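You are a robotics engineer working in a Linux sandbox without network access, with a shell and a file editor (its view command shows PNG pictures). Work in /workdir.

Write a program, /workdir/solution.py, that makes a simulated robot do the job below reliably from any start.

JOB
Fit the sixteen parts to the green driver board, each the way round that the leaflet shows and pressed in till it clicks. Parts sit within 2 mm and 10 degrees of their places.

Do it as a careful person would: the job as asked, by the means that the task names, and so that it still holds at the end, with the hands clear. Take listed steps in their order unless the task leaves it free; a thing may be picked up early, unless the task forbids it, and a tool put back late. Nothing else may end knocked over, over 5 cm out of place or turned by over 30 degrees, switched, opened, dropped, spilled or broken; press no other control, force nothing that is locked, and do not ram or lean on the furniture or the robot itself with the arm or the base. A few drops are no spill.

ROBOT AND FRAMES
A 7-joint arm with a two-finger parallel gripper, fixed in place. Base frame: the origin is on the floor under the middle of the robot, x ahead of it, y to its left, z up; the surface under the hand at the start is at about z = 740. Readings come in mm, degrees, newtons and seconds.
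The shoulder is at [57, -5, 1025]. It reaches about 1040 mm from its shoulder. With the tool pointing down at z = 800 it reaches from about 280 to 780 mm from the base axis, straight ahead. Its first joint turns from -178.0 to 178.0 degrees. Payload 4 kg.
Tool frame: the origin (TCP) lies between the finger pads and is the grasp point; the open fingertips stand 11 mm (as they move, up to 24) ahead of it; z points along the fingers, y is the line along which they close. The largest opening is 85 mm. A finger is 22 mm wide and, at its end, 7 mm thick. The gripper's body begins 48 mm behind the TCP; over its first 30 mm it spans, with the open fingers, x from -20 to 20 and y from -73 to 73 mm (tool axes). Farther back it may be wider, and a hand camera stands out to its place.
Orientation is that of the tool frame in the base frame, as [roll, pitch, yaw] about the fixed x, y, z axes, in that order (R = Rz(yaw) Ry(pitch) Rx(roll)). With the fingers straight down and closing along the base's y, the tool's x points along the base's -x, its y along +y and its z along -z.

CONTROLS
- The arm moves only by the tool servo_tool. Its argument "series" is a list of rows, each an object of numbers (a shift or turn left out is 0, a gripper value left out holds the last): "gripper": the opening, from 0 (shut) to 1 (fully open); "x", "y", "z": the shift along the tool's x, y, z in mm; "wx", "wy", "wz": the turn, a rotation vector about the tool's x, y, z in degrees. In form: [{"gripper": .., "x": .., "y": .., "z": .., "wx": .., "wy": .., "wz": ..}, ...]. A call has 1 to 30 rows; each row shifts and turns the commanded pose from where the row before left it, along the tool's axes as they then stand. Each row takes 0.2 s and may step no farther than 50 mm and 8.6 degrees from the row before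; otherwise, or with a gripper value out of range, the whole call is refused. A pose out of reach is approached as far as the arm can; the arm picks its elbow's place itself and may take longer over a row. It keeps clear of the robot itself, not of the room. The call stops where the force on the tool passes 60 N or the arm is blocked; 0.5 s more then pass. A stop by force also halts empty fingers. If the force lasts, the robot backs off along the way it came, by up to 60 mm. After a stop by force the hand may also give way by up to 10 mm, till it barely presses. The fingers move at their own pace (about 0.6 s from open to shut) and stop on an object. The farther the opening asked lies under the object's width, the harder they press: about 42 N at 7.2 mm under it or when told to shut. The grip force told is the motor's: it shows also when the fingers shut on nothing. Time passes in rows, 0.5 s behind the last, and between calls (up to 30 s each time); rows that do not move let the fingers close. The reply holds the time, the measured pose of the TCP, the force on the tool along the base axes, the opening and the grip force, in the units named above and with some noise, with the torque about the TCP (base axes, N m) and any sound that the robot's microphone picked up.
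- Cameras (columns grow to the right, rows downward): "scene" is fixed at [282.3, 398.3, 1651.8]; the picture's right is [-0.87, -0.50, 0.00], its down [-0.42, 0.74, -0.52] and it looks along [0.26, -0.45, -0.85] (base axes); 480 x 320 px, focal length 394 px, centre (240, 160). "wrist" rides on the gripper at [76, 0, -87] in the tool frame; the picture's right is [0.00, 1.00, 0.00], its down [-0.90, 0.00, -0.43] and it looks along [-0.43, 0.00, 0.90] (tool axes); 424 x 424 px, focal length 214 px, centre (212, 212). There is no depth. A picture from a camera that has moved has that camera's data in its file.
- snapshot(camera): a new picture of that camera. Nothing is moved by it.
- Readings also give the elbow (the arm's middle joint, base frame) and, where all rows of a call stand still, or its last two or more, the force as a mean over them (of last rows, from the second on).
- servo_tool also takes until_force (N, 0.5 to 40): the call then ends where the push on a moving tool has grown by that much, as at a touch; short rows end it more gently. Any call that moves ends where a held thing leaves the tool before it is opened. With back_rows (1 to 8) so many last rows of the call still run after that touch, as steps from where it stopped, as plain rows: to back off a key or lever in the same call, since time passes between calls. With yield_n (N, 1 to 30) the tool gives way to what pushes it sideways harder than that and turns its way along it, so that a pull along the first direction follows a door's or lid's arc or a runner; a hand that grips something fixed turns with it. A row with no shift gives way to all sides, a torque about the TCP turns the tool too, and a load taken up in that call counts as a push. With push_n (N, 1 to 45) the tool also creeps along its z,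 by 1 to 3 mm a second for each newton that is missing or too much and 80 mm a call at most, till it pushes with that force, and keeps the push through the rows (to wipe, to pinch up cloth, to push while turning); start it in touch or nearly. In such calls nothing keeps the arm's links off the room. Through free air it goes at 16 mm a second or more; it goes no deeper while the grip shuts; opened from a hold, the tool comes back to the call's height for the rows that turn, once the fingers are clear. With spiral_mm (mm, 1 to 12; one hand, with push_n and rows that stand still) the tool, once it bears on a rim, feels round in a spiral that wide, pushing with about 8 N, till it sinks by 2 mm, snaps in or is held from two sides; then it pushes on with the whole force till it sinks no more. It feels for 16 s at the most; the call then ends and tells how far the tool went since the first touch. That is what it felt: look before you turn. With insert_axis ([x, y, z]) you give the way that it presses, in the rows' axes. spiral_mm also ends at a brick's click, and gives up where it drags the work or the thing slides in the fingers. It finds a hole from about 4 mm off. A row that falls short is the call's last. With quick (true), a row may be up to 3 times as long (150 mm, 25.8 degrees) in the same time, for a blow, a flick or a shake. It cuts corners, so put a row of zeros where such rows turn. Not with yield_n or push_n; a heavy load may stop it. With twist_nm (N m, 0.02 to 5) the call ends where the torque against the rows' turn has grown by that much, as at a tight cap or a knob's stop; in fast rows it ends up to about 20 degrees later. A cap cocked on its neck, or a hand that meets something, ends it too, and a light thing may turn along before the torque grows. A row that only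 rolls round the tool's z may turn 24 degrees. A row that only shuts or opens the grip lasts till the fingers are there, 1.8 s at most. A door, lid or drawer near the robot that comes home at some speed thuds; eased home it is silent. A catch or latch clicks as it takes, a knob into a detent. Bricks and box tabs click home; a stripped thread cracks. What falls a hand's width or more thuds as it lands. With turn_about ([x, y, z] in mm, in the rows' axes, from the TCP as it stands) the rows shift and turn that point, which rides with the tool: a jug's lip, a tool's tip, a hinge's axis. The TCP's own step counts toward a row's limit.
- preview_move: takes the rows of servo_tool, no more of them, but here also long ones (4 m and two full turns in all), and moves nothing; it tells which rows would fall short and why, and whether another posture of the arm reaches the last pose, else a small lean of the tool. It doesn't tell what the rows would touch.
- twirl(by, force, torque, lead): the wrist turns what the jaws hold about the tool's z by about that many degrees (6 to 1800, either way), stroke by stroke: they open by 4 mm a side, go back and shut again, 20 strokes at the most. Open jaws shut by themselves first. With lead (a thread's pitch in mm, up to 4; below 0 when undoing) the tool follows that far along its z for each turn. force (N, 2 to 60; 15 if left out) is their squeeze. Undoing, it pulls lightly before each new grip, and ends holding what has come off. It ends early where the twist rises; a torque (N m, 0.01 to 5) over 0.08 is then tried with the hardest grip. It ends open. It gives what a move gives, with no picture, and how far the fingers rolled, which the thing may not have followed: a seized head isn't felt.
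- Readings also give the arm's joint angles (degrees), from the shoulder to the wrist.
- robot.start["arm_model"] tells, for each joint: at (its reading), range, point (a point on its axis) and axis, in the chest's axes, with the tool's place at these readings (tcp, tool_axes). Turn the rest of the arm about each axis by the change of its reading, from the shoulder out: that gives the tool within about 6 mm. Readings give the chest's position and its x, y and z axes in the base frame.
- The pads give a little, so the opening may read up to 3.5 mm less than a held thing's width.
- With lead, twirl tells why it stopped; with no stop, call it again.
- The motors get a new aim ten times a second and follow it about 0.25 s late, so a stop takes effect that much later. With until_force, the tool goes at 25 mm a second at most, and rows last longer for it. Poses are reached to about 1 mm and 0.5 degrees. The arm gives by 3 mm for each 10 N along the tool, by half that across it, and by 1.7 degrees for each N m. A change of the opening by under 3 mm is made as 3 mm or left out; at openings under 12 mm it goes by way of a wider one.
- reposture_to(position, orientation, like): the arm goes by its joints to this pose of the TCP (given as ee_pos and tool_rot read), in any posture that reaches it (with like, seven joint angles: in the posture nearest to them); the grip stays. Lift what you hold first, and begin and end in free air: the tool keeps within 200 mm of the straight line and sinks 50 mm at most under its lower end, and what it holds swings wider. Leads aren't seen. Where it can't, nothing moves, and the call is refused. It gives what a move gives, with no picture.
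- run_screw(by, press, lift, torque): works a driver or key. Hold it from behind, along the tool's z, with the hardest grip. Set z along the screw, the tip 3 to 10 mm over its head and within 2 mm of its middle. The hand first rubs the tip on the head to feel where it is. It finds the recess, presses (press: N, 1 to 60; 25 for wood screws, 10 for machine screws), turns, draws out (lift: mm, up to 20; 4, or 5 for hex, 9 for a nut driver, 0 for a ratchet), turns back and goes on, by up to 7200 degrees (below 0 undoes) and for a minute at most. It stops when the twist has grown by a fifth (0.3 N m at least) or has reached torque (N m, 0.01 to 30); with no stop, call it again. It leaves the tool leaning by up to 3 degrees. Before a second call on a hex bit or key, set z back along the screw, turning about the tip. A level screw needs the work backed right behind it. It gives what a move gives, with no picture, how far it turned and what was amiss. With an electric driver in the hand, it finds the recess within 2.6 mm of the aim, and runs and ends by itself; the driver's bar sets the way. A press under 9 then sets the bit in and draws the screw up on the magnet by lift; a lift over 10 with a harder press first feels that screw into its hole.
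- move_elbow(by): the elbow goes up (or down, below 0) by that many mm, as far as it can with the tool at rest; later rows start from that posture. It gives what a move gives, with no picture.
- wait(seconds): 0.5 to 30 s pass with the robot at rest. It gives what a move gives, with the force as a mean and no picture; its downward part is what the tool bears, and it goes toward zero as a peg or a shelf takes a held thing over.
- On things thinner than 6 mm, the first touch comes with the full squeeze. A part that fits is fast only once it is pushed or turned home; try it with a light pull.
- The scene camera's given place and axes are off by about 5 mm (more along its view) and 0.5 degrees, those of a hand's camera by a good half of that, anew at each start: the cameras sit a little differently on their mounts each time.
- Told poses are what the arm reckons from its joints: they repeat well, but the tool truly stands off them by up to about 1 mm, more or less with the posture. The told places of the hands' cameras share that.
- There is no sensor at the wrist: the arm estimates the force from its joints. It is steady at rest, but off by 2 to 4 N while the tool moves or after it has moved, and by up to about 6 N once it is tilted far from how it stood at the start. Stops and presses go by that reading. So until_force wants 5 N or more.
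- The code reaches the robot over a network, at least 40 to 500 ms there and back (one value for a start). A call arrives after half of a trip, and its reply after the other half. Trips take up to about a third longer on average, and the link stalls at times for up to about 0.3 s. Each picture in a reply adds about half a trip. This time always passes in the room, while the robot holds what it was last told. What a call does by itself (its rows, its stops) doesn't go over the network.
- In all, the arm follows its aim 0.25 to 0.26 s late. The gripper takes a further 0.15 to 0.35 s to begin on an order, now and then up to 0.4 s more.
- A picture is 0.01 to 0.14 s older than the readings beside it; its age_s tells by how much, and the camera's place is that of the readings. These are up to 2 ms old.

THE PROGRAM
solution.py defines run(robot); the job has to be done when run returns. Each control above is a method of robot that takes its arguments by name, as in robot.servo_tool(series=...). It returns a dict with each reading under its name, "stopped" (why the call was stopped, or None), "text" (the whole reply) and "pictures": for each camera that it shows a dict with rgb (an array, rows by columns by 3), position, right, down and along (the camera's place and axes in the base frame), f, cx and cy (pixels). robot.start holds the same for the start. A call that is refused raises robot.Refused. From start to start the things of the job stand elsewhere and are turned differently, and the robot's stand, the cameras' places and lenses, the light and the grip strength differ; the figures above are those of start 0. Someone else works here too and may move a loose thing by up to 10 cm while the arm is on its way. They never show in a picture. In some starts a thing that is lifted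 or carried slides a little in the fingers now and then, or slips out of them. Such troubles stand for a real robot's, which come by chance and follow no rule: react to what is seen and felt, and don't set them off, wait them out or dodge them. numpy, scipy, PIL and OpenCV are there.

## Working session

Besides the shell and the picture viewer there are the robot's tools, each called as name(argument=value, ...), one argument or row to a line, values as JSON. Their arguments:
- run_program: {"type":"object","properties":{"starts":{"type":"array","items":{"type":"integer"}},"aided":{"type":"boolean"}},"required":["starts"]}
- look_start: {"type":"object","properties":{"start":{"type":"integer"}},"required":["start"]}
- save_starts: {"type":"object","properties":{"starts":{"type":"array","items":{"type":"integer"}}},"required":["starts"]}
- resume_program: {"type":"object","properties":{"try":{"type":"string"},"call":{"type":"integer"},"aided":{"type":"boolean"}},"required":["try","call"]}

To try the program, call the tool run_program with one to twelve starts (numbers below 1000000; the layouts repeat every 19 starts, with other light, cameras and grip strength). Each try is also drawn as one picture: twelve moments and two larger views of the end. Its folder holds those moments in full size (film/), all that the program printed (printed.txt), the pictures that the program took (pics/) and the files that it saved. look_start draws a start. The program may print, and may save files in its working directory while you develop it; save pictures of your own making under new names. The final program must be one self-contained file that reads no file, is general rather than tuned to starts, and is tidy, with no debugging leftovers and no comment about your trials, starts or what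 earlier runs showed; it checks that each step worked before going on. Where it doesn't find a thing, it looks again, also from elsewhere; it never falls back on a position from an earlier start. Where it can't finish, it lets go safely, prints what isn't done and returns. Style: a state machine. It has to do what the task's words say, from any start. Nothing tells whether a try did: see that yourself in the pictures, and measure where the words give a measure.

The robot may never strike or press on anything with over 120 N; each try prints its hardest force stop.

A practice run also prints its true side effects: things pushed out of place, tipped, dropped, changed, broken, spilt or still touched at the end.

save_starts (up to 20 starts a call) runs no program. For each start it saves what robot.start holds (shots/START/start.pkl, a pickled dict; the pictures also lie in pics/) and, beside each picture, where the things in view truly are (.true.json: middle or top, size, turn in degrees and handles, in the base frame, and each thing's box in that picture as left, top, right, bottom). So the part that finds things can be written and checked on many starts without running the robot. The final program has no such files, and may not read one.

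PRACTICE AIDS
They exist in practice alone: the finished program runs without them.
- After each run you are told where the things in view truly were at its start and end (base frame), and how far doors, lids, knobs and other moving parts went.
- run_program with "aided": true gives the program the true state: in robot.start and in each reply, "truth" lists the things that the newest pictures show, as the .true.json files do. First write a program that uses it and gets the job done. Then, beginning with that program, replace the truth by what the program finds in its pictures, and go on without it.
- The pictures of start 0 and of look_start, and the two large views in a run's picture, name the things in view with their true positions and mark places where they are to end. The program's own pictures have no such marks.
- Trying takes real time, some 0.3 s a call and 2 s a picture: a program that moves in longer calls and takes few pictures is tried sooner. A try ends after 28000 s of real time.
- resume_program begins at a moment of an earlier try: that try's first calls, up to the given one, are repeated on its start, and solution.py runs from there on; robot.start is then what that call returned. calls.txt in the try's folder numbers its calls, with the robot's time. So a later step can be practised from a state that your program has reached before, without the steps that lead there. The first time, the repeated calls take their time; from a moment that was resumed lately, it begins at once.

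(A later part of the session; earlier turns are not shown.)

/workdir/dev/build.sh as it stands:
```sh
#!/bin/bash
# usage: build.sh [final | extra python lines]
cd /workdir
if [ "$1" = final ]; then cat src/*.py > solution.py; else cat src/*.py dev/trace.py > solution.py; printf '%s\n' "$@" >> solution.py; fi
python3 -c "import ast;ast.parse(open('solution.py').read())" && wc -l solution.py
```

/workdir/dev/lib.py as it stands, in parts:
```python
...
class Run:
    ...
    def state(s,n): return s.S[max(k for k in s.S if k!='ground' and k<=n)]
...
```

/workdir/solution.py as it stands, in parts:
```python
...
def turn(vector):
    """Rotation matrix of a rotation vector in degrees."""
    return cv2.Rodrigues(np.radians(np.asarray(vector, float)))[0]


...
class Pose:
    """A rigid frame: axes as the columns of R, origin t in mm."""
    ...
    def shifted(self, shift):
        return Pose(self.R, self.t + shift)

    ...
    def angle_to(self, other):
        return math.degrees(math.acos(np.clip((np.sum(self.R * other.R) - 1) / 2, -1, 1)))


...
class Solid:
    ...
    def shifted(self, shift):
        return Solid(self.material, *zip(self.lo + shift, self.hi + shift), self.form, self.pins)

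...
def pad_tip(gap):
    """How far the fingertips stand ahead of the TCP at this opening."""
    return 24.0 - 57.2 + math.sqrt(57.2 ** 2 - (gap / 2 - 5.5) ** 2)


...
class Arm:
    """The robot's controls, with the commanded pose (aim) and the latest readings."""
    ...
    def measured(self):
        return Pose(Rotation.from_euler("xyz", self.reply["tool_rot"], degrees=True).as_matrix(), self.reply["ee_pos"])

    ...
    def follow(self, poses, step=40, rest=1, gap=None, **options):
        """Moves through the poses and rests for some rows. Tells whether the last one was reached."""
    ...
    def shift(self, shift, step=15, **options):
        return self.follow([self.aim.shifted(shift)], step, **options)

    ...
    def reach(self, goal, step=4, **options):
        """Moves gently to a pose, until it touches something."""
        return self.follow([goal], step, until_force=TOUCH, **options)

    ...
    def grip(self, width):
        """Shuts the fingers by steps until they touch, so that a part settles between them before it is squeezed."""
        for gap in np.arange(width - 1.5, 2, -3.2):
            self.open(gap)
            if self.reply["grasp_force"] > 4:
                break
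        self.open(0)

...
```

run_program(
  starts=[124,125,126,131,133,134,136,142],
)

```text
start 124: the program ran to its end; ended at 2092 s after 1213 calls; force stops 0; side effects: none; picture: runs/040_start124/film.png
truly, at the start (base frame, mm): driver board middle [587.0, -12.0, 760.0], turned -166.0 degrees; controller module middle [740.0, 166.0, 762.0], turned -84.0 degrees; pulse timer chip middle [649.0, 254.0, 760.0], turned -83.0 degrees; power module middle [749.0, -245.0, 765.0], turned 0.0 degrees; capacitor middle [658.0, -322.0, 763.0], turned 24.0 degrees; motor driver middle [794.0, 163.0, 759.0], turned 107.0 degrees; terminal plug middle [778.0, 194.0, 759.0], turned 168.0 degrees; motor driver middle [705.0, 309.0, 759.0], turned 141.0 degrees; terminal plug middle [597.0, 285.0, 765.0], turned 21.0 degrees; motor driver middle [598.0, 159.0, 765.0], turned -16.0 degrees; terminal plug middle [505.0, 156.0, 759.0], turned -133.0 degrees; motor driver middle [474.0, 221.0, 750.0], turned 170.0 degrees; terminal plug middle [523.0, 204.0, 759.0], turned 43.0 degrees; relay middle [793.0, 63.0, 765.0], turned 25.0 degrees; red fuse middle [644.0, -336.0, 757.0], turned 119.0 degrees; relay middle [630.0, -187.0, 765.0], turned -15.0 degrees
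truly, at the end (base frame, mm): driver board middle [588.0, -12.0, 760.0], turned -166.0 degrees; controller module middle [680.0, -35.0, 774.0], turned -166.0 degrees; pulse timer chip middle [624.0, -49.0, 771.0], turned -166.0 degrees; power module middle [568.0, -63.0, 776.0], turned -166.0 degrees; capacitor middle [517.0, -77.0, 780.0], turned -170.0 degrees; motor driver middle [634.0, 9.0, 777.0], turned -166.0 degrees; terminal plug middle [623.0, 53.0, 776.0], turned -166.0 degrees; motor driver middle [557.0, -10.0, 776.0], turned -166.0 degrees; terminal plug middle [546.0, 34.0, 775.0], turned -166.0 degrees; motor driver middle [673.0, 19.0, 777.0], turned -167.0 degrees; terminal plug middle [585.0, 44.0, 776.0], turned -167.0 degrees; motor driver middle [595.0, 0.0, 776.0], turned -166.0 degrees; terminal plug middle [663.0, 63.0, 776.0], turned -166.0 degrees; relay middle [498.0, 21.0, 780.0], turned -166.0 degrees; red fuse middle [527.0, -42.0, 774.0], turned 14.0 degrees; relay middle [506.0, -14.0, 781.0], turned 14.0 degrees
All sixteen parts are fitted.

start 125: the program ran to its end; ended at 2340 s after 1306 calls; force stops 0; side effects: none; picture: runs/040_start125/film.png
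truly, at the start (base frame, mm): driver board middle [590.0, 86.0, 761.0], turned -90.0 degrees; controller module middle [773.0, 16.0, 756.0], turned 93.0 degrees; pulse timer chip middle [696.0, 295.0, 760.0], turned 168.0 degrees; power module middle [770.0, -80.0, 759.0], turned 9.0 degrees; capacitor middle [828.0, -280.0, 748.0], turned 177.0 degrees; motor driver middle [735.0, 12.0, 759.0], turned -17.0 degrees; terminal plug middle [640.0, 234.0, 765.0], turned -115.0 degrees; motor driver middle [792.0, 378.0, 759.0], turned -149.0 degrees; terminal plug middle [593.0, 407.0, 755.0], turned 0.0 degrees; motor driver middle [527.0, 258.0, 759.0], turned -144.0 degrees; terminal plug middle [614.0, 457.0, 750.0], turned 133.0 degrees; motor driver middle [440.0, 321.0, 747.0], turned 118.0 degrees; terminal plug middle [615.0, 316.0, 765.0], turned -180.0 degrees; relay middle [705.0, 60.0, 765.0], turned -125.0 degrees; red fuse middle [703.0, -256.0, 758.0], turned 0.0 degrees; relay middle [529.0, -119.0, 765.0], turned -90.0 degrees
truly, at the end (base frame, mm): driver board middle [590.0, 86.0, 761.0], turned -90.0 degrees; controller module middle [634.0, 170.0, 774.0], turned -90.0 degrees; pulse timer chip middle [634.0, 112.0, 772.0], turned -89.0 degrees; power module middle [635.0, 54.0, 777.0], turned -90.0 degrees; capacitor middle [637.0, 2.0, 782.0], turned -95.0 degrees; motor driver middle [580.0, 176.0, 777.0], turned -90.0 degrees; terminal plug middle [535.0, 176.0, 776.0], turned -90.0 degrees; motor driver middle [581.0, 56.0, 777.0], turned -90.0 degrees; terminal plug middle [536.0, 96.0, 776.0], turned -89.0 degrees; motor driver middle [580.0, 136.0, 777.0], turned -89.0 degrees; terminal plug middle [536.0, 56.0, 776.0], turned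 -90.0 degrees; motor driver middle [580.0, 96.0, 777.0], turned -91.0 degrees; terminal plug middle [535.0, 136.0, 776.0], turned -90.0 degrees; relay middle [573.0, 6.0, 783.0], turned 90.0 degrees; red fuse middle [605.0, 20.0, 776.0], turned 90.0 degrees; relay middle [536.0, 6.0, 783.0], turned 90.0 degrees
The red fuse has left the fingers.
All sixteen parts are fitted.

start 126: the program ran to its end; ended at 1988 s after 1196 calls; force stops 0; side effects: none; picture: runs/040_start126/film.png
truly, at the start (base frame, mm): driver board middle [523.0, -54.0, 761.0], turned 68.0 degrees; controller module middle [779.0, 160.0, 759.0], turned 47.0 degrees; pulse timer chip middle [813.0, 307.0, 751.0], turned -170.0 degrees; power module middle [766.0, -127.0, 759.0], turned -150.0 degrees; capacitor middle [541.0, -332.0, 757.0], turned -113.0 degrees; motor driver middle [747.0, 3.0, 759.0], turned -174.0 degrees; terminal plug middle [798.0, 258.0, 759.0], turned 101.0 degrees; motor driver middle [719.0, 208.0, 765.0], turned 108.0 degrees; terminal plug middle [619.0, 222.0, 765.0], turned -28.0 degrees; motor driver middle [584.0, 264.0, 765.0], turned 43.0 degrees; terminal plug middle [480.0, 166.0, 750.0], turned 9.0 degrees; motor driver middle [512.0, 276.0, 759.0], turned -49.0 degrees; terminal plug middle [587.0, 155.0, 765.0], turned 18.0 degrees; relay middle [710.0, -169.0, 765.0], turned 61.0 degrees; red fuse middle [538.0, -262.0, 751.0], turned -11.0 degrees; relay middle [603.0, -244.0, 771.0], turned 65.0 degrees
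truly, at the end (base frame, mm): driver board middle [523.0, -54.0, 761.0], turned 68.0 degrees; controller module middle [452.0, -115.0, 774.0], turned 69.0 degrees; pulse timer chip middle [473.0, -62.0, 772.0], turned 68.0 degrees; power module middle [494.0, -8.0, 777.0], turned 68.0 degrees; capacitor middle [512.0, 41.0, 782.0], turned 73.0 degrees; motor driver middle [499.0, -141.0, 777.0], turned 69.0 degrees; terminal plug middle [586.0, -46.0, 777.0], turned 69.0 degrees; motor driver middle [514.0, -104.0, 777.0], turned 69.0 degrees; terminal plug middle [571.0, -84.0, 776.0], turned 68.0 degrees; motor driver middle [529.0, -67.0, 777.0], turned 69.0 degrees; terminal plug middle [556.0, -120.0, 776.0], turned 69.0 degrees; motor driver middle [544.0, -30.0, 777.0], turned 70.0 degrees; terminal plug middle [541.0, -158.0, 777.0], turned 68.0 degrees; relay middle [570.0, 13.0, 783.0], turned 69.0 degrees; red fuse middle [535.0, 13.0, 776.0], turned -112.0 degrees; relay middle [603.0, 1.0, 783.0], turned -111.0 degrees
The controller is as deep as it goes, but no click was heard.
The driver has left the fingers.
The driver has left the fingers.
All sixteen parts are fitted.

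start 131: the program ran to its end; ended at 2295 s after 1538 calls; force stops 0; side effects: none; picture: runs/040_start131/film.png
truly, at the start (base frame, mm): driver board middle [566.0, 36.0, 759.0], turned 0.0 degrees; controller module middle [820.0, 218.0, 756.0], turned 11.0 degrees; pulse timer chip middle [820.0, 374.0, 760.0], turned -149.0 degrees; power module middle [741.0, 224.0, 759.0], turned 110.0 degrees; capacitor middle [573.0, -230.0, 757.0], turned 94.0 degrees; motor driver middle [798.0, 114.0, 759.0], turned 18.0 degrees; terminal plug middle [644.0, 235.0, 759.0], turned 110.0 degrees; motor driver middle [583.0, 223.0, 759.0], turned 169.0 degrees; terminal plug middle [594.0, 417.0, 765.0], turned 15.0 degrees; motor driver middle [632.0, 390.0, 765.0], turned 15.0 degrees; terminal plug middle [664.0, 395.0, 765.0], turned -22.0 degrees; motor driver middle [528.0, 379.0, 750.0], turned 62.0 degrees; terminal plug middle [599.0, 337.0, 765.0], turned -98.0 degrees; relay middle [822.0, -25.0, 765.0], turned -102.0 degrees; red fuse middle [664.0, -199.0, 757.0], turned -59.0 degrees; relay middle [644.0, 157.0, 765.0], turned -97.0 degrees
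truly, at the end (base frame, mm): driver board middle [566.0, 37.0, 759.0], turned 0.0 degrees; controller module middle [484.0, 81.0, 771.0], turned 0.0 degrees; pulse timer chip middle [540.0, 81.0, 769.0], turned 1.0 degrees; power module middle [598.0, 81.0, 776.0], turned 0.0 degrees; capacitor middle [650.0, 82.0, 781.0], turned -5.0 degrees; motor driver middle [516.0, 27.0, 774.0], turned 0.0 degrees; terminal plug middle [476.0, -18.0, 773.0], turned 0.0 degrees; motor driver middle [476.0, 27.0, 774.0], turned 0.0 degrees; terminal plug middle [596.0, -18.0, 775.0], turned 0.0 degrees; motor driver middle [596.0, 27.0, 776.0], turned 0.0 degrees; terminal plug middle [556.0, -18.0, 774.0], turned 0.0 degrees; motor driver middle [556.0, 27.0, 775.0], turned -1.0 degrees; terminal plug middle [516.0, -18.0, 774.0], turned 0.0 degrees; relay middle [646.0, -18.0, 782.0], turned -180.0 degrees; red fuse middle [632.0, 50.0, 775.0], turned 180.0 degrees; relay middle [646.0, 18.0, 782.0], turned 0.0 degrees
The driver has left the fingers.
The plug has left the fingers.
The plug has left the fingers.
The yellow fuse has left the fingers.
All sixteen parts are fitted.

start 133: the program ran to its end; ended at 1616 s after 1024 calls; force stops 0; side effects: none; picture: runs/040_start133/film.png
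truly, at the start (base frame, mm): driver board middle [514.0, -128.0, 761.0], turned 59.0 degrees; controller module middle [762.0, -160.0, 756.0], turned -137.0 degrees; pulse timer chip middle [693.0, 250.0, 760.0], turned -136.0 degrees; power module middle [694.0, -102.0, 759.0], turned -63.0 degrees; capacitor middle [550.0, -338.0, 757.0], turned 56.0 degrees; motor driver middle [742.0, 79.0, 759.0], turned 28.0 degrees; terminal plug middle [532.0, 130.0, 757.0], turned 172.0 degrees; motor driver middle [623.0, 54.0, 759.0], turned 152.0 degrees; terminal plug middle [610.0, 298.0, 759.0], turned 2.0 degrees; motor driver middle [591.0, 223.0, 765.0], turned -25.0 degrees; terminal plug middle [610.0, 331.0, 750.0], turned -118.0 degrees; motor driver middle [474.0, 161.0, 750.0], turned 163.0 degrees; terminal plug middle [534.0, 215.0, 759.0], turned 146.0 degrees; relay middle [798.0, -55.0, 765.0], turned -114.0 degrees; red fuse middle [672.0, -397.0, 747.0], turned 96.0 degrees; relay middle [794.0, -369.0, 765.0], turned 150.0 degrees
truly, at the end (base frame, mm): driver board middle [515.0, -128.0, 761.0], turned 59.0 degrees; controller module middle [434.0, -177.0, 774.0], turned 60.0 degrees; pulse timer chip middle [464.0, -128.0, 772.0], turned 59.0 degrees; power module middle [493.0, -78.0, 777.0], turned 59.0 degrees; capacitor middle [519.0, -32.0, 782.0], turned 62.0 degrees; motor driver middle [518.0, -142.0, 777.0], turned 60.0 degrees; terminal plug middle [516.0, -234.0, 776.0], turned 59.0 degrees; motor driver middle [477.0, -211.0, 777.0], turned 60.0 degrees; terminal plug middle [557.0, -165.0, 776.0], turned 60.0 degrees; motor driver middle [539.0, -108.0, 777.0], turned 59.0 degrees; terminal plug middle [577.0, -131.0, 776.0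], turned 60.0 degrees; motor driver middle [498.0, -176.0, 777.0], turned 59.0 degrees; terminal plug middle [536.0, -199.0, 776.0], turned 59.0 degrees; relay middle [572.0, -69.0, 783.0], turned -121.0 degrees; red fuse middle [537.0, -64.0, 776.0], turned -121.0 degrees; relay middle [602.0, -88.0, 783.0], turned 59.0 degrees
The power module has left the fingers.
The yellow fuse has left the fingers.
All sixteen parts are fitted.

start 134: the program ran to its end; ended at 2723 s after 1546 calls; force stops 0; side effects: none; picture: runs/040_start134/film.png
truly, at the start (base frame, mm): driver board middle [586.0, 146.0, 761.0], turned 100.0 degrees; controller module middle [756.0, 77.0, 756.0], turned 86.0 degrees; pulse timer chip middle [798.0, 392.0, 754.0], turned 56.0 degrees; power module middle [714.0, -23.0, 765.0], turned 88.0 degrees; capacitor middle [683.0, -78.0, 763.0], turned 26.0 degrees; motor driver middle [802.0, 225.0, 759.0], turned -34.0 degrees; terminal plug middle [572.0, 328.0, 765.0], turned 38.0 degrees; motor driver middle [686.0, 510.0, 759.0], turned -18.0 degrees; terminal plug middle [627.0, 364.0, 765.0], turned -122.0 degrees; motor driver middle [553.0, 460.0, 765.0], turned -90.0 degrees; terminal plug middle [520.0, 489.0, 759.0], turned -103.0 degrees; motor driver middle [626.0, 526.0, 750.0], turned -105.0 degrees; terminal plug middle [514.0, 419.0, 759.0], turned 117.0 degrees; relay middle [748.0, 149.0, 765.0], turned 105.0 degrees; red fuse middle [566.0, -172.0, 751.0], turned 139.0 degrees; relay middle [530.0, -143.0, 765.0], turned 129.0 degrees
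truly, at the end (base frame, mm): driver board middle [588.0, 147.0, 761.0], turned 100.0 degrees; controller module middle [560.0, 57.0, 774.0], turned 101.0 degrees; pulse timer chip middle [549.0, 113.0, 772.0], turned 100.0 degrees; power module middle [539.0, 170.0, 778.0], turned 100.0 degrees; capacitor middle [527.0, 221.0, 782.0], turned 103.0 degrees; motor driver middle [614.0, 60.0, 777.0], turned 101.0 degrees; terminal plug middle [658.0, 68.0, 776.0], turned 100.0 degrees; motor driver middle [607.0, 99.0, 777.0], turned 101.0 degrees; terminal plug middle [651.0, 108.0, 776.0], turned 101.0 degrees; motor driver middle [592.0, 178.0, 777.0], turned 100.0 degrees; terminal plug middle [636.0, 186.0, 776.0], turned 100.0 degrees; motor driver middle [599.0, 139.0, 777.0], turned 100.0 degrees; terminal plug middle [643.0, 147.0, 776.0], turned 100.0 degrees; relay middle [591.0, 229.0, 783.0], turned 101.0 degrees; red fuse middle [562.0, 209.0, 776.0], turned -80.0 degrees; relay middle [626.0, 235.0, 783.0], turned -79.0 degrees
All sixteen parts are fitted.

start 136: the program ran to its end; ended at 1874 s after 1234 calls; force stops 0; side effects: none; picture: runs/040_start136/film.png
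truly, at the start (base frame, mm): driver board middle [642.0, 37.0, 761.0], turned 178.0 degrees; controller module middle [767.0, 169.0, 756.0], turned -102.0 degrees; pulse timer chip middle [851.0, 312.0, 745.0], turned 81.0 degrees; power module middle [769.0, -152.0, 764.0], turned -71.0 degrees; capacitor middle [623.0, -94.0, 763.0], turned -178.0 degrees; motor driver middle [693.0, 166.0, 759.0], turned 30.0 degrees; terminal plug middle [531.0, 160.0, 759.0], turned 72.0 degrees; motor driver middle [634.0, 413.0, 759.0], turned 157.0 degrees; terminal plug middle [516.0, 283.0, 759.0], turned 43.0 degrees; motor driver middle [494.0, 325.0, 750.0], turned -169.0 degrees; terminal plug middle [611.0, 355.0, 765.0], turned -173.0 degrees; motor driver middle [572.0, 332.0, 765.0], turned -165.0 degrees; terminal plug middle [574.0, 408.0, 757.0], turned 68.0 degrees; relay middle [721.0, -102.0, 771.0], turned 49.0 degrees; red fuse middle [685.0, -277.0, 751.0], turned -172.0 degrees; relay middle [751.0, -327.0, 746.0], turned -87.0 degrees
truly, at the end (base frame, mm): driver board middle [643.0, 37.0, 761.0], turned 178.0 degrees; controller module middle [724.0, -10.0, 774.0], turned 178.0 degrees; pulse timer chip middle [668.0, -8.0, 772.0], turned 177.0 degrees; power module middle [609.0, -6.0, 777.0], turned 178.0 degrees; capacitor middle [558.0, -6.0, 782.0], turned 176.0 degrees; motor driver middle [733.0, 44.0, 777.0], turned 179.0 degrees; terminal plug middle [735.0, 89.0, 776.0], turned 178.0 degrees; motor driver middle [613.0, 48.0, 777.0], turned 178.0 degrees; terminal plug middle [655.0, 92.0, 776.0], turned 178.0 degrees; motor driver middle [653.0, 47.0, 777.0], turned 178.0 degrees; terminal plug middle [694.0, 90.0, 776.0], turned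 178.0 degrees; motor driver middle [693.0, 45.0, 777.0], turned 178.0 degrees; terminal plug middle [615.0, 93.0, 776.0], turned 178.0 degrees; relay middle [564.0, 58.0, 783.0], turned -2.0 degrees; red fuse middle [577.0, 25.0, 776.0], turned -2.0 degrees; relay middle [565.0, 94.0, 783.0], turned -2.0 degrees
All sixteen parts are fitted.

start 142: the program ran to its end; ended at 2344 s after 1452 calls; force stops 0; side effects: none; picture: runs/040_start142/film.png
truly, at the start (base frame, mm): driver board middle [620.0, 142.0, 761.0], turned -14.0 degrees; controller module middle [729.0, 318.0, 759.0], turned 177.0 degrees; pulse timer chip middle [789.0, 414.0, 754.0], turned 124.0 degrees; power module middle [774.0, -38.0, 763.0], turned -9.0 degrees; capacitor middle [520.0, -62.0, 757.0], turned -153.0 degrees; motor driver middle [788.0, 311.0, 759.0], turned 158.0 degrees; terminal plug middle [637.0, 302.0, 757.0], turned 108.0 degrees; motor driver middle [799.0, 545.0, 747.0], turned 61.0 degrees; terminal plug middle [560.0, 505.0, 757.0], turned -85.0 degrees; motor driver middle [516.0, 462.0, 759.0], turned -44.0 degrees; terminal plug middle [617.0, 403.0, 765.0], turned 37.0 degrees; motor driver middle [620.0, 443.0, 765.0], turned 97.0 degrees; terminal plug middle [482.0, 348.0, 750.0], turned 172.0 degrees; relay middle [790.0, 64.0, 765.0], turned -175.0 degrees; red fuse middle [583.0, -9.0, 757.0], turned -57.0 degrees; relay middle [574.0, -214.0, 746.0], turned -122.0 degrees
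truly, at the end (base frame, mm): driver board middle [621.0, 143.0, 761.0], turned -14.0 degrees; controller module middle [552.0, 206.0, 774.0], turned -15.0 degrees; pulse timer chip middle [607.0, 192.0, 772.0], turned -15.0 degrees; power module middle [663.0, 177.0, 777.0], turned -15.0 degrees; capacitor middle [713.0, 167.0, 782.0], turned -20.0 degrees; motor driver middle [531.0, 155.0, 777.0], turned -13.0 degrees; terminal plug middle [520.0, 112.0, 777.0], turned -14.0 degrees; motor driver middle [648.0, 126.0, 777.0], turned -14.0 degrees; terminal plug middle [637.0, 82.0, 776.0], turned -14.0 degrees; motor driver middle [609.0, 136.0, 777.0], turned -15.0 degrees; terminal plug middle [598.0, 92.0, 777.0], turned -14.0 degrees; motor driver middle [570.0, 146.0, 777.0], turned -13.0 degrees; terminal plug middle [559.0, 102.0, 776.0], turned -14.0 degrees; relay middle [694.0, 106.0, 783.0], turned 166.0 degrees; red fuse middle [688.0, 140.0, 776.0], turned 166.0 degrees; relay middle [685.0, 70.0, 783.0], turned -15.0 degrees
The controller has left the fingers.
All sixteen parts are fitted.
```

```bash
cd /workdir; cat dev/last.py; python3 dev/last.py pics/last.png 040_start124 040_start125 040_start126 040_start131 040_start133 040_start134 040_start136 040_start142; python3 dev/w9.py 040_start126 "(523,-54,68)" | cut -c1-300; sed -n 1,3p runs/040_start126/calls.txt; grep -n "clicked\|heard" src/h_arm.py
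```

```text
import sys,glob,re,cv2,numpy as np
# last.py out.png run... : the last four wrist pictures of each run
rows=[]
for r in sys.argv[2:]:
    fs=sorted(glob.glob(f'runs/{r}/pics/*_wrist.png'),key=lambda f:int(re.search(r'(\d+)_wrist',f)[1]))
    ims=[];
    for f in fs[::-1]:
        im=cv2.imread(f)
        if not ims or np.abs(im.astype(int)-ims[-1]).mean()>12: ims.append(im.astype(int))
        if len(ims)==4:break
    rows.append(np.hstack(ims).astype('u1'))
cv2.imwrite(sys.argv[1],np.vstack(rows))
21L (792,157)p104 3L <ctl>p131 3L <d2>p152 1L <ctl>p168 4L (820,306)p190 3L <chip>p214 1L <chip>p225 8L (537,-332)p267 9L (415,-339)p310 8L (417,-333)p354 3L <cap>p375 5L (765,-127)p399 3L <pow>p421 5L (746,3)p448 3L <d0>p471 8L (718,208)p514 3L <d1>p536 1L <d1>p548 3L (575,354)p567 4L (584,264)p588
1 0.1 s preview_move
2 6.4 s servo_tool
3 6.5 s snapshot
153:        self.clicked, self.pops = False, []
167:        """Notes whether the part at hand has clicked in and stayed so, and where any other part has popped out."""
168:        for sound in re.findall("snap|pop", str(reply.get("heard"))):
169:            if sound == "pop" and not self.clicked:
171:            self.clicked = sound == "snap"
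```

View /workdir/pics/last.png

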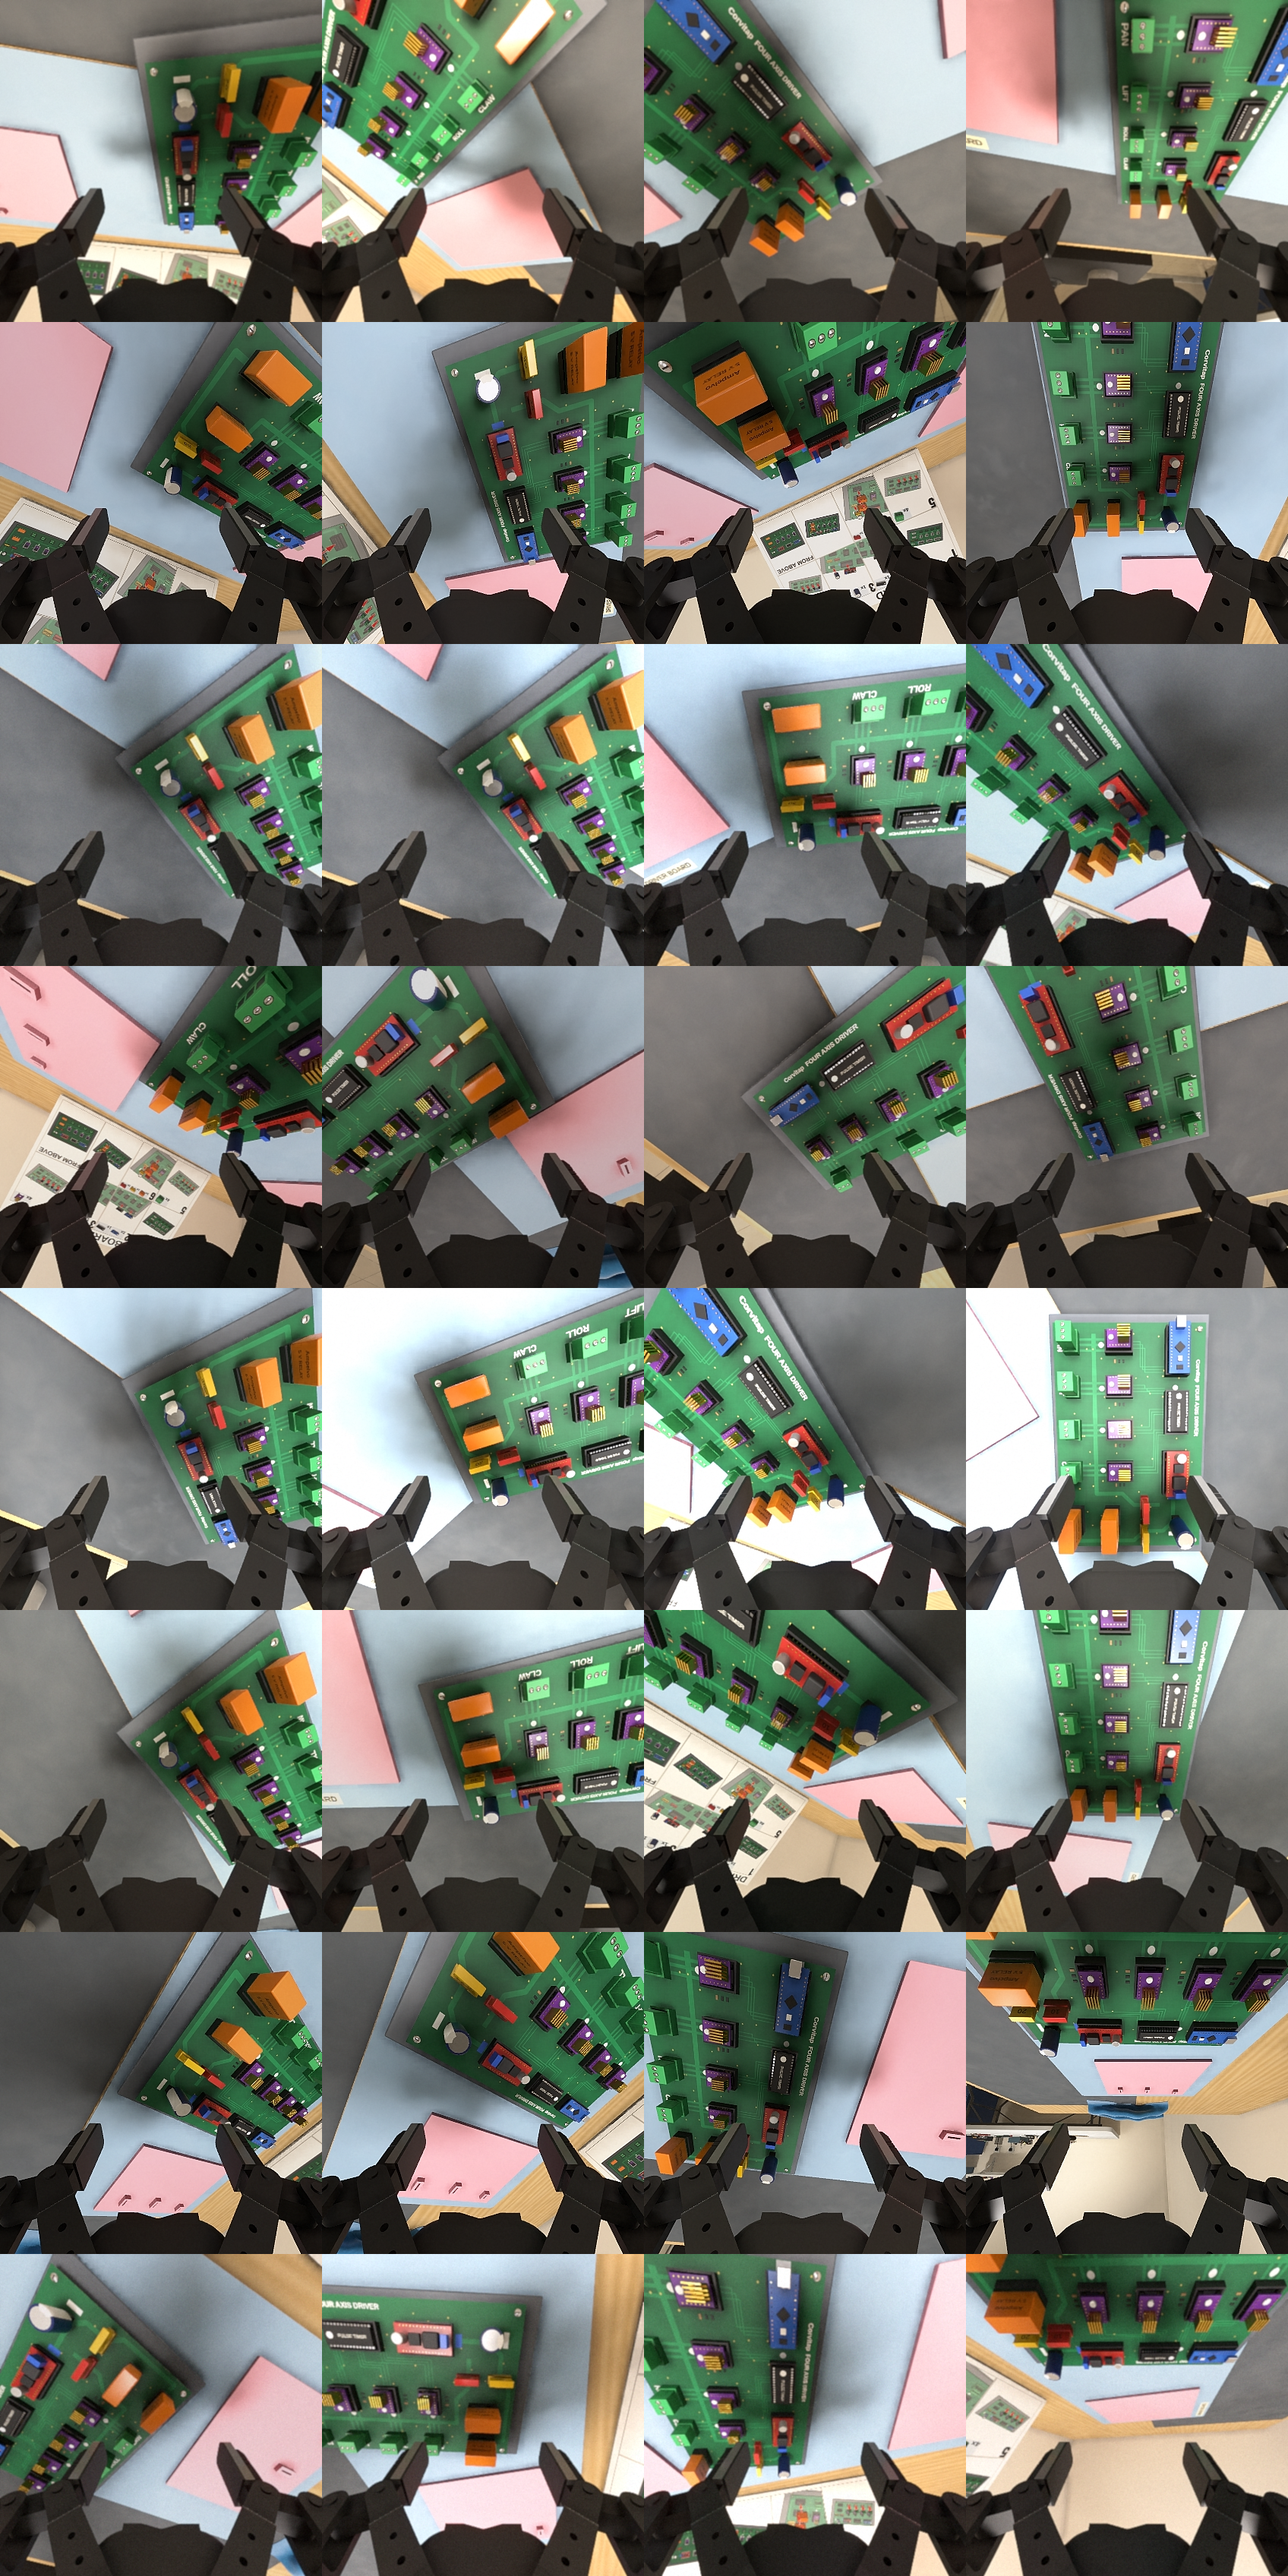

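```bash
cd /workdir; sed -n 143,312p src/h_arm.py; awk 'NR>=100 && NR<=166 && $4!="snapshot"' runs/040_start126/calls.txt | awk '{printf "%s@%s:%s ",$1,$2,substr($4,1,4)}'; cat > dev/h_41.py <<'E'
def HOOK(job,state):
    if state and state.__name__=='choose' and job.fitted: return job.leave
    return state
E
dev/build.sh "BUDGET=1500"; cat dev/h_41.py >> solution.py
```

```text
OPEN = GAPS[0][-1]
TOUCH = 6.0


class Arm:
    """The robot's controls, with the commanded pose (aim) and the latest readings."""

    def __init__(self, robot):
        self.robot, self.reply = robot, robot.start
        self.aim, self.mount = self.measured(), Pose()
        self.clicked, self.pops = False, []

    @property
    def gap(self):
        return self.reply["finger_gap"]

    @property
    def is_empty(self):
        return self.gap < 2.5

    def measured(self):
        return Pose(Rotation.from_euler("xyz", self.reply["tool_rot"], degrees=True).as_matrix(), self.reply["ee_pos"])

    def listen(self, reply):
        """Notes whether the part at hand has clicked in and stayed so, and where any other part has popped out."""
        for sound in re.findall("snap|pop", str(reply.get("heard"))):
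            if sound == "pop" and not self.clicked:
                self.pops.append(self.aim @ (0, 0, pad_tip(self.gap)))
            self.clicked = sound == "snap"
        return reply

    def note(self, reply):
        """Takes in a move's readings and tells whether it ran to its end. If a part has left the tool, it lets the fingers shut."""
        self.reply = self.listen(reply)
        if "left the tool" in str(reply["stopped"]):
            self.reply = self.listen(self.robot.wait(seconds=1))
        return not reply["stopped"]

    def servo(self, rows, **options):
        return self.note(self.robot.servo_tool(series=rows, **options))

    def rows(self, poses, step, angle=8):
        """Rows of at most step mm that lead through the poses, in tenths as the robot takes them, and the aim after each."""
        rows, aims = [], [self.aim]
        for pose in poses:
            count = math.ceil(max(np.linalg.norm(pose.t - aims[-1].t) / step, aims[-1].angle_to(pose) / angle) - 0.02)
            for left in range(count, 0, -1):
                rest = aims[-1].inv() @ pose
                row = np.round(np.r_[rest.t, turn_of(rest.R)] / left, 1)
                rows.append(dict(zip(("x", "y", "z", "wx", "wy", "wz"), row.tolist())))
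                aims.append(aims[-1] @ Pose(turn(row[3:]), row[:3]))
        return rows, aims

    def can_follow(self, poses):
        """Whether the robot's preview says that it reaches all of these poses."""
        stride = 1 + len(poses) // 28
        rows = self.rows(poses[::-stride][::-1], 500, 90)[0]
        with contextlib.suppress(self.robot.Refused):
            return not rows or "short" not in self.robot.preview_move(series=rows)["text"]
        return False

    def follow(self, poses, step=40, rest=1, gap=None, **options):
        """Moves through the poses and rests for some rows. Tells whether the last one was reached."""
        rows, aims = self.rows(poses, step)
        rows, aims = rows + [{"x": 0.0} for _ in range(rest)], aims[1:] + aims[-1:] * rest
        if gap is not None and rows:
            rows[0]["gripper"] = float(np.interp(gap, *GAPS))
        for first in range(0, len(rows), 30):
            if not self.servo(rows[first:first + 30], **options):
                self.aim = self.measured()
                return False
            self.aim = aims[first:first + 30][-1]
        if rest > 1 and np.linalg.norm(self.measured().t - self.aim.t) > 2 or self.measured().angle_to(self.aim) > 4:
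            self.servo([{"x": 0.0}] * 3)
        error = self.aim.inv() @ self.measured()
        if np.linalg.norm(error.t) > (5 if rest > 1 else 12) or error.angle_to(Pose()) > 4:
            self.aim = self.measured()
            return False
        if rest > 1 and not options:
            self.aim = self.aim @ Pose(turn(turn_of(error.R) / 3), error.t / 3)
        return True

    def shift(self, shift, step=15, **options):
        return self.follow([self.aim.shifted(shift)], step, **options)

    def travel(self, goal, obstacles, load=None, gap=None, margin=14):
        """Goes to a pose over the obstacles, with the points of a held part (in the tool frame) as load."""
        points = np.vstack([*hand_points(round(max(self.gap, gap or 0) / 4) * 4, 2), *([] if load is None else [load])]).astype("f4")
        for last in (False, True):
            ways = routes(self.aim, self.reply["joint angles"], goal, points, obstacles, margin)
            poses = next(filter(self.can_follow, itertools.islice(ways, 4)), None)
            risen = poses and (poses[0].t[2] < self.aim.t[2] + 6 or self.follow(poses[:1], 25, rest=0))
            if risen and self.follow(poses, rest=2, gap=gap):
                return True
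            if last or load is not None and self.is_empty:
                return False
            self.reposture(goal, points, obstacles)

    def reposture(self, goal, points, obstacles):
        """Rises well clear of everything and takes, by the joints, the usual posture above the goal."""
        stops = []
        for pose in (self.aim, goal):
            inward = SHOULDER[:2] + unit((pose.t - SHOULDER)[:2]) * np.clip(np.linalg.norm((pose.t - SHOULDER)[:2]), 420, 560)
            stops.append(Pose(pose.R, (*inward, max(pose.t[2], BOARD_TOP + 110 - (points @ pose.R[2]).min()))))
        self.shift(np.clip(25 - obstacles.coarse.clearance(self.aim @ points), 0, 70) * Z)
        self.follow(stops[:1])
        yaw, lean = yaw_and_lean(goal.R)
        for rank, axes in itertools.product((0, 1, None), (goal.R, pointing_down(yaw, lean / 2), pointing_down(bearing_of(goal.t)))):
            joints, awkward = (values[:, 0] for values in postures(axes[None], stops[1].t[None]))
            if np.isfinite(np.sort(awkward)[rank or 0]):
                like = {} if rank is None else {"like": joints[np.argsort(awkward)[rank]].tolist()}
                with contextlib.suppress(self.robot.Refused):
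                    angles = Rotation.from_matrix(axes).as_euler("xyz", degrees=True)
                    self.note(self.robot.reposture_to(position=stops[1].t.tolist(), orientation=angles.tolist(), **like))
                    self.aim = self.measured()
                    return

    def reach(self, goal, step=4, **options):
        """Moves gently to a pose, until it touches something."""
        return self.follow([goal], step, until_force=TOUCH, **options)

    def trim(self, goal, point):
        """Brings a point of the tool frame level with its place at the goal. The arm moves in steps of a mm, so tilts do the rest."""
        for _ in range(4):
            tool = self.measured()
            error, lever = (goal @ point - tool @ point) * (1, 1, 0), tool.R[2] @ point
            if np.linalg.norm(error) < 0.16:
                break
            if np.linalg.norm((goal.t - tool.t)[:2]) > 0.75:
                self.reach(Pose(goal.R, self.aim.t + (goal.t - tool.t) * (0.8, 0.8, 0)), rest=2)
            elif abs(lever) > 12:
                self.reach(Pose(turn(np.degrees(np.cross(Z, error) / lever)) @ self.aim.R, self.aim.t), rest=2)

    def withdraw(self, shift):
        """Moves away from something that the tool has pressed on, and takes the pose that it gets to as its aim."""
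        self.shift(shift * 0.4, 4, rest=0)
        self.shift(shift * 0.6, rest=2)
        self.aim = self.measured()

    def open(self, gap):
        self.servo([{"gripper": float(np.interp(gap, *GAPS))}])

    def grip(self, width):
        """Shuts the fingers by steps until they touch, so that a part settles between them before it is squeezed."""
        for gap in np.arange(width - 1.5, 2, -3.2):
            self.open(gap)
            if self.reply["grasp_force"] > 4:
                break
        self.open(0)

    def give(self):
        """How far the tool gives way outwards for each newton that it pushes down with."""
        outward = (self.aim.t - SHOULDER) * (1, 1, 0)
        return 0.0003 * outward - 0.045 * unit(outward)

    def push(self, direction, force, rest, path=()):
        """Presses along a direction with this force, while it moves through the poses of a path and then rests for some rows."""
        rows = self.rows(path, 1.25, 1.25)[0] + [{"x": 0.0}] * rest
        self.servo(rows[:30], push_n=force, insert_axis=(self.aim.R.T @ direction).tolist())
        self.aim = self.measured()

    def look(self):
        """A wrist picture, taken when the arm has come to rest."""
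        before = self.measured()
        for _ in range(3):
            view = View(self.listen(self.robot.snapshot(camera="wrist"))["pictures"]["wrist"], self.gap, self.mount)
            if np.linalg.norm(view.tool.t - before.t) < 0.7 and view.tool.angle_to(before) < 0.5:
                break
            before = view.tool
        return view
100@164.1:serv 101@166.9:serv 102@169.6:serv 103@171.7:serv 104@173.2:serv 105@174.7:serv 106@176.0:serv 107@177.4:serv 109@178.1:prev 110@180.3:serv 112@180.7:prev 113@184.4:serv 115@186.2:prev 116@188.3:serv 117@190.2:serv 118@193.4:serv 119@196.7:serv 120@200.0:serv 121@202.4:serv 122@203.9:serv 123@205.4:serv 124@206.6:serv 125@208.1:serv 127@208.9:prev 128@210.2:serv 129@212.1:serv 130@215.1:serv 131@218.4:serv 132@221.7:serv 133@224.1:serv 134@225.6:serv 135@227.1:serv 136@227.3:prev 137@234.0:serv 138@238.7:serv 139@239.9:serv 141@240.4:prev 142@247.1:serv 143@250.7:serv 145@252.5:prev 146@253.8:serv 148@256.1:prev 149@261.3:serv 152@263.1:serv 153@264.8:serv 154@266.7:serv 155@267.7:serv 156@269.0:serv 157@270.1:serv 158@271.6:serv 161@272.3:prev 162@277.6:serv 164@280.0:serv 166@281.7:serv 2605 solution.py
```

run_program(
  starts=[126],
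  aided=true,
)

```text
start 126: the program ran to its end; ended at 196 s after 126 calls; force stops 0; side effects: none; picture: runs/041_start126/film.png
truly, at the start (base frame, mm): driver board middle [523.0, -54.0, 761.0], turned 68.0 degrees; controller module middle [779.0, 160.0, 759.0], turned 47.0 degrees; pulse timer chip middle [813.0, 307.0, 751.0], turned -170.0 degrees; power module middle [766.0, -127.0, 759.0], turned -150.0 degrees; capacitor middle [541.0, -332.0, 757.0], turned -113.0 degrees; motor driver middle [747.0, 3.0, 759.0], turned -174.0 degrees; terminal plug middle [798.0, 258.0, 759.0], turned 101.0 degrees; motor driver middle [719.0, 208.0, 765.0], turned 108.0 degrees; terminal plug middle [619.0, 222.0, 765.0], turned -28.0 degrees; motor driver middle [584.0, 264.0, 765.0], turned 43.0 degrees; terminal plug middle [480.0, 166.0, 750.0], turned 9.0 degrees; motor driver middle [512.0, 276.0, 759.0], turned -49.0 degrees; terminal plug middle [587.0, 155.0, 765.0], turned 18.0 degrees; relay middle [710.0, -169.0, 765.0], turned 61.0 degrees; red fuse middle [538.0, -262.0, 751.0], turned -11.0 degrees; relay middle [603.0, -244.0, 771.0], turned 65.0 degrees
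truly, at the end (base frame, mm): driver board middle [523.0, -54.0, 761.0], turned 68.0 degrees; controller module middle [451.0, -114.0, 773.0], turned 68.0 degrees; pulse timer chip middle [813.0, 307.0, 751.0], turned -170.0 degrees; power module middle [766.0, -127.0, 759.0], turned -150.0 degrees; capacitor middle [541.0, -332.0, 757.0], turned -113.0 degrees; motor driver middle [747.0, 3.0, 759.0], turned -174.0 degrees; terminal plug middle [798.0, 258.0, 759.0], turned 101.0 degrees; terminal plug middle [619.0, 222.0, 765.0], turned -28.0 degrees; motor driver middle [584.0, 264.0, 765.0], turned 43.0 degrees; terminal plug middle [480.0, 166.0, 750.0], turned 9.0 degrees; motor driver middle [512.0, 276.0, 759.0], turned -49.0 degrees; terminal plug middle [587.0, 155.0, 765.0], turned 18.0 degrees; relay middle [710.0, -169.0, 765.0], turned 61.0 degrees; red fuse middle [538.0, -262.0, 751.0], turned -11.0 degrees; relay middle [603.0, -244.0, 771.0], turned 65.0 degrees; yellow fuse middle [793.0, -362.0, 751.0], turned 175.0 degrees
Not fitted: chip, capacitor, power module, driver, driver, driver, driver, plug, plug, plug, plug, yellow fuse, red fuse, relay, relay.
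MB 383 fitted 1 calls 126 pics 38 real 187 cpu 14 sim 195 fails {}
```

```bash
cd /workdir; cp bak/040/solution.py solution.py; sed -n '/CARRY/,$p' runs/041_start126/x.txt | cut -c1-170; awk 'NR>=100 && NR<=126 && $4!="snapshot"' runs/041_start126/calls.txt | awk '{printf "%s@%s:%s ",$1,$2,substr($4,1,4)}'; echo; grep -h -B3 -A6 "pop" runs/03[1-8]*/x.txt | grep -v "^--" | cut -c1-150 | head -90
```

```text
#83 t117 CARRY 
   #86 hand [-0.8  0.  -1.4] [-0.   0.4  0.1] gap 18.3
      local [ 0.6 -0.   0.1] [ 0.  -0.1  0. ] n9 mis0.18
      offset [-0.2  0.  30.5] [ 0.5  0.  -0.1]
#86 t123 ALIGN 
   #88 hand [-0.8 -0.  -1.4] [ 0.1  0.3 -0.1] gap 18.3
      local [0.7 0.3 0.1] [ 0.1 -0.   0. ] n9 mis0.30
      offset [-0.3 -0.6  4.4] [-0.4 -0.2  0.1]
#92 t131 INSERT 
    #94 bear 5 [0.4 0. ] depth 0.1/1.7 [ 1.  -0.1 -0.3] F [-1.2  3.7  4.3] g18.3 tip4.5  
    #95 bear 11 [-0.6 -0. ] depth 2.1/3.7 [ 1.   0.  -0.3] F [-2.8  3.8 12.6] g18.3 tip4.5  
    #96 bear 17 [-0.6 -0.1] depth 2.1/3.7 [ 0.9 -0.  -0.3] F [-2.9  4.3 17.1] g18.3 tip4.5  
    #97 bear 24 [-0.6 -0.2] depth 2.2/3.8 [ 0.7 -0.2 -0.2] F [-3.   5.2 23.5] g18.3 tip4.5  
    #98 bear 31 [-0.6 -0.2] depth 2.4/4.0 [ 0.3 -0.2 -0.1] F [-3.7  4.9 32.2] g18.3 tip4.5  
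    #99 bear 7 [-0.6 -0.2] depth 2.1/3.7 [ 0.9  0.2 -0.3] F [-3.   2.5  5.5] g18.3 tip4.5  
#99 t151 RELEASE 
#103 t157 VERIFY 
      local [ 0.6 -0.1  0.4] [ 0.1 -0.1  0.1] n9 mis0.24
   #105 seen [ 1.   0.3 -1.8] [-0.3 -5.1  0.2] sup723 mis0.49
   study controller 3 [ 450.8 -114.1  777.7] tilt5 sup875 mis0.45 lead0.34 so0.98
#111 t166 PRESS 
    #115 bear 6 height 3.0 F [-0.2  0.5  6.3] g0.0 tip4.5  
    #116 bear 22 height -1.0 F [-0.1  1.4 23.3] g0.0 tip4.5 snap 
    #117 bear 3 height -0.9 F [ 0.4 -1.   3.1] g0.0 tip3.9  
#120 t187 VERIFY 
      local [-0.2 -0.  -0.1] [-0.  -0.1 -0.1] n4 mis0.07
#122 t189 LEAVE 
#126 t195 REPORT 
100@153.8:serv 101@155.1:serv 102@156.5:serv 103@157.8:serv 104@159.1:serv 106@159.9:prev 107@162.0:serv 109@162.4:prev 110@166.9:serv 112@168.8:prev 113@172.9:serv 114@174.8:serv 115@177.9:serv 116@181.2:serv 117@183.4:serv 118@184.9:serv 119@186.4:serv 120@187.7:serv 121@189.1:serv 123@192.3:serv 124@193.6:serv 125@193.8:prev 126@195.7:serv 
      at grip: planned gap 2.5 now 8.6 sunk -2.0/1.3
      grip ask16.5 gap18.6 f4.5
      grip ask0.0 gap18.6 f26.4
    #156 servo  [474.   72.4 827.1] F [-0.9  1.9 -2.8] gap 18.6  pop
#156 t223 WEIGH 
   #157 hand [-0.1 -0.1 -0.9] [-0.   0.1  0. ] gap 18.6
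#157 t223 CARRY 
   #160 hand [-0.  -0.1 -0.8] [-0.1  0.1 -0. ] gap 18.6
      local [-0.2 -0.1 -0.1] [0.  0.1 0.1] n9 mis0.17
      offset [-0.1  0.2 30.5] [-0.   0.1 -0.1]
    #442 bear 24 [-0.4  0.1] depth 4.5/5.0 [ 0.1  0.2 -0.2] F [ 3.9  1.2 23.6] g15.5  snap 
    #443 bear 7 [-0.4  0.1] depth 4.5/5.0 [ 0.1 -0.1 -0.2] F [1.2 1.  7.5] g15.5   
#443 t784 RELEASE 
    #444 servo  [647.5 -49.5 796.5] F [ 0.3  0.1 -0.1] gap 19.6  pop
#447 t791 VERIFY 
      local [ 0.1 -0.2 -0.1] [-0.1  0.   0.1] n9 mis0.14
   #449 seen [-0.4 -0.4 -2.6] [-4.4  1.9  0.4] sup158 mis0.32
#449 t792 PRESS 
    #451 servo  [646.9 -52.1 812.6] F [-0.5 -0.6  2.4] gap 0.0 stopped in row 6: TOUCH 
    #452 bear 6 height 1.7 F [0.1 0.9 5.6] g0.0   
    #423 bear 5 [ 0.4 -0.1] depth 4.7/4.5 [ 0.1 -0.5  0.1] F [0.1 3.8 5.4] g15.7   
    #424 bear 17 [ 0.4 -0.1] depth 5.0/4.8 [-0.3 -0.5  0.1] F [ 0.2  4.5 15.9] g15.7   
    #425 bear 24 [ 0.3 -0. ] depth 5.2/5.0 [-0.  -0.2  0.2] F [-0.6  7.4 25.1] g15.7  snap 
    #426 bear 7 [0.3 0. ] depth 4.4/4.2 [-0.  -0.5  0.1] F [0.3 4.7 6.9] g15.7  pop 
#426 t732 RELEASE 
#430 t738 VERIFY 
      local [ 0.5 -0.3 -0.4] [0.  0.2 0.1] n9 mis0.09
   #432 seen [ 0.  -0.6 -2.6] [ 2.7 -1.5 -0.9] sup393 mis0.36
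#432 t740 PRESS 
    #435 bear 6 height 1.2 F [0.2 2.1 6.8] g0.0   
```

```bash
cd /workdir; awk 'NR>=84 && NR<=108' runs/040_start126/calls.txt | awk '{printf "%s@%s:%s ",$1,$2,substr($4,1,4)}'; cat src/*.py > solution.py; cat >> solution.py <<'E'
def run(robot):
    np.set_printoptions(precision=1,suppress=True)
    arm=Arm(robot)
    ctl=[t for t in robot.start.get('truth') or [] if 'controller' in t['name']];print(ctl)
    part=Pose(turn(68.5*Z),(451.6,-114.6,774))@Pose(t=(1,0,0))
    R=min((part.R@turn(a*Z)@turn(180*X) for a in (0,180)),key=lambda R:Pose(R).angle_to(arm.aim))
    tool=Pose(R,part.t+(pad_tip(18)-0.3)*Z)
    arm.shift(20*Z);arm.follow([tool.shifted(40*Z)],rest=2,gap=25)
    arm.reach(tool.shifted(4*Z),3);print('touch',arm.reach(tool.shifted(-3*Z),0.7),arm.measured().t-tool.t);arm.shift(0.4*Z)
    arm.grip(18);print('gap',arm.gap,arm.reply['force'])
    for i in range(8):
        arm.shift(1.0*Z,rest=2);print(i,arm.measured().t[2].round(1),arm.reply['force'],arm.gap,arm.reply.get('heard'))
    v=robot.snapshot(camera='wrist');print([t.get('middle') for t in v.get('truth') or [] if 'controller' in t['name'] or 'board' in t['name']])
E
```

```text
84@135.4:serv 85@135.6:snap 86@136.0:snap 87@136.3:prev 88@140.9:serv 89@141.1:snap 90@143.6:serv 91@143.8:snap 92@145.3:serv 93@146.6:serv 94@147.8:serv 95@149.1:serv 96@150.2:serv 97@153.3:serv 98@158.3:serv 99@161.2:serv 100@164.1:serv 101@166.9:serv 102@169.6:serv 103@171.7:serv 104@173.2:serv 105@174.7:serv 106@176.0:serv 107@177.4:serv 108@177.5:snap 
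```

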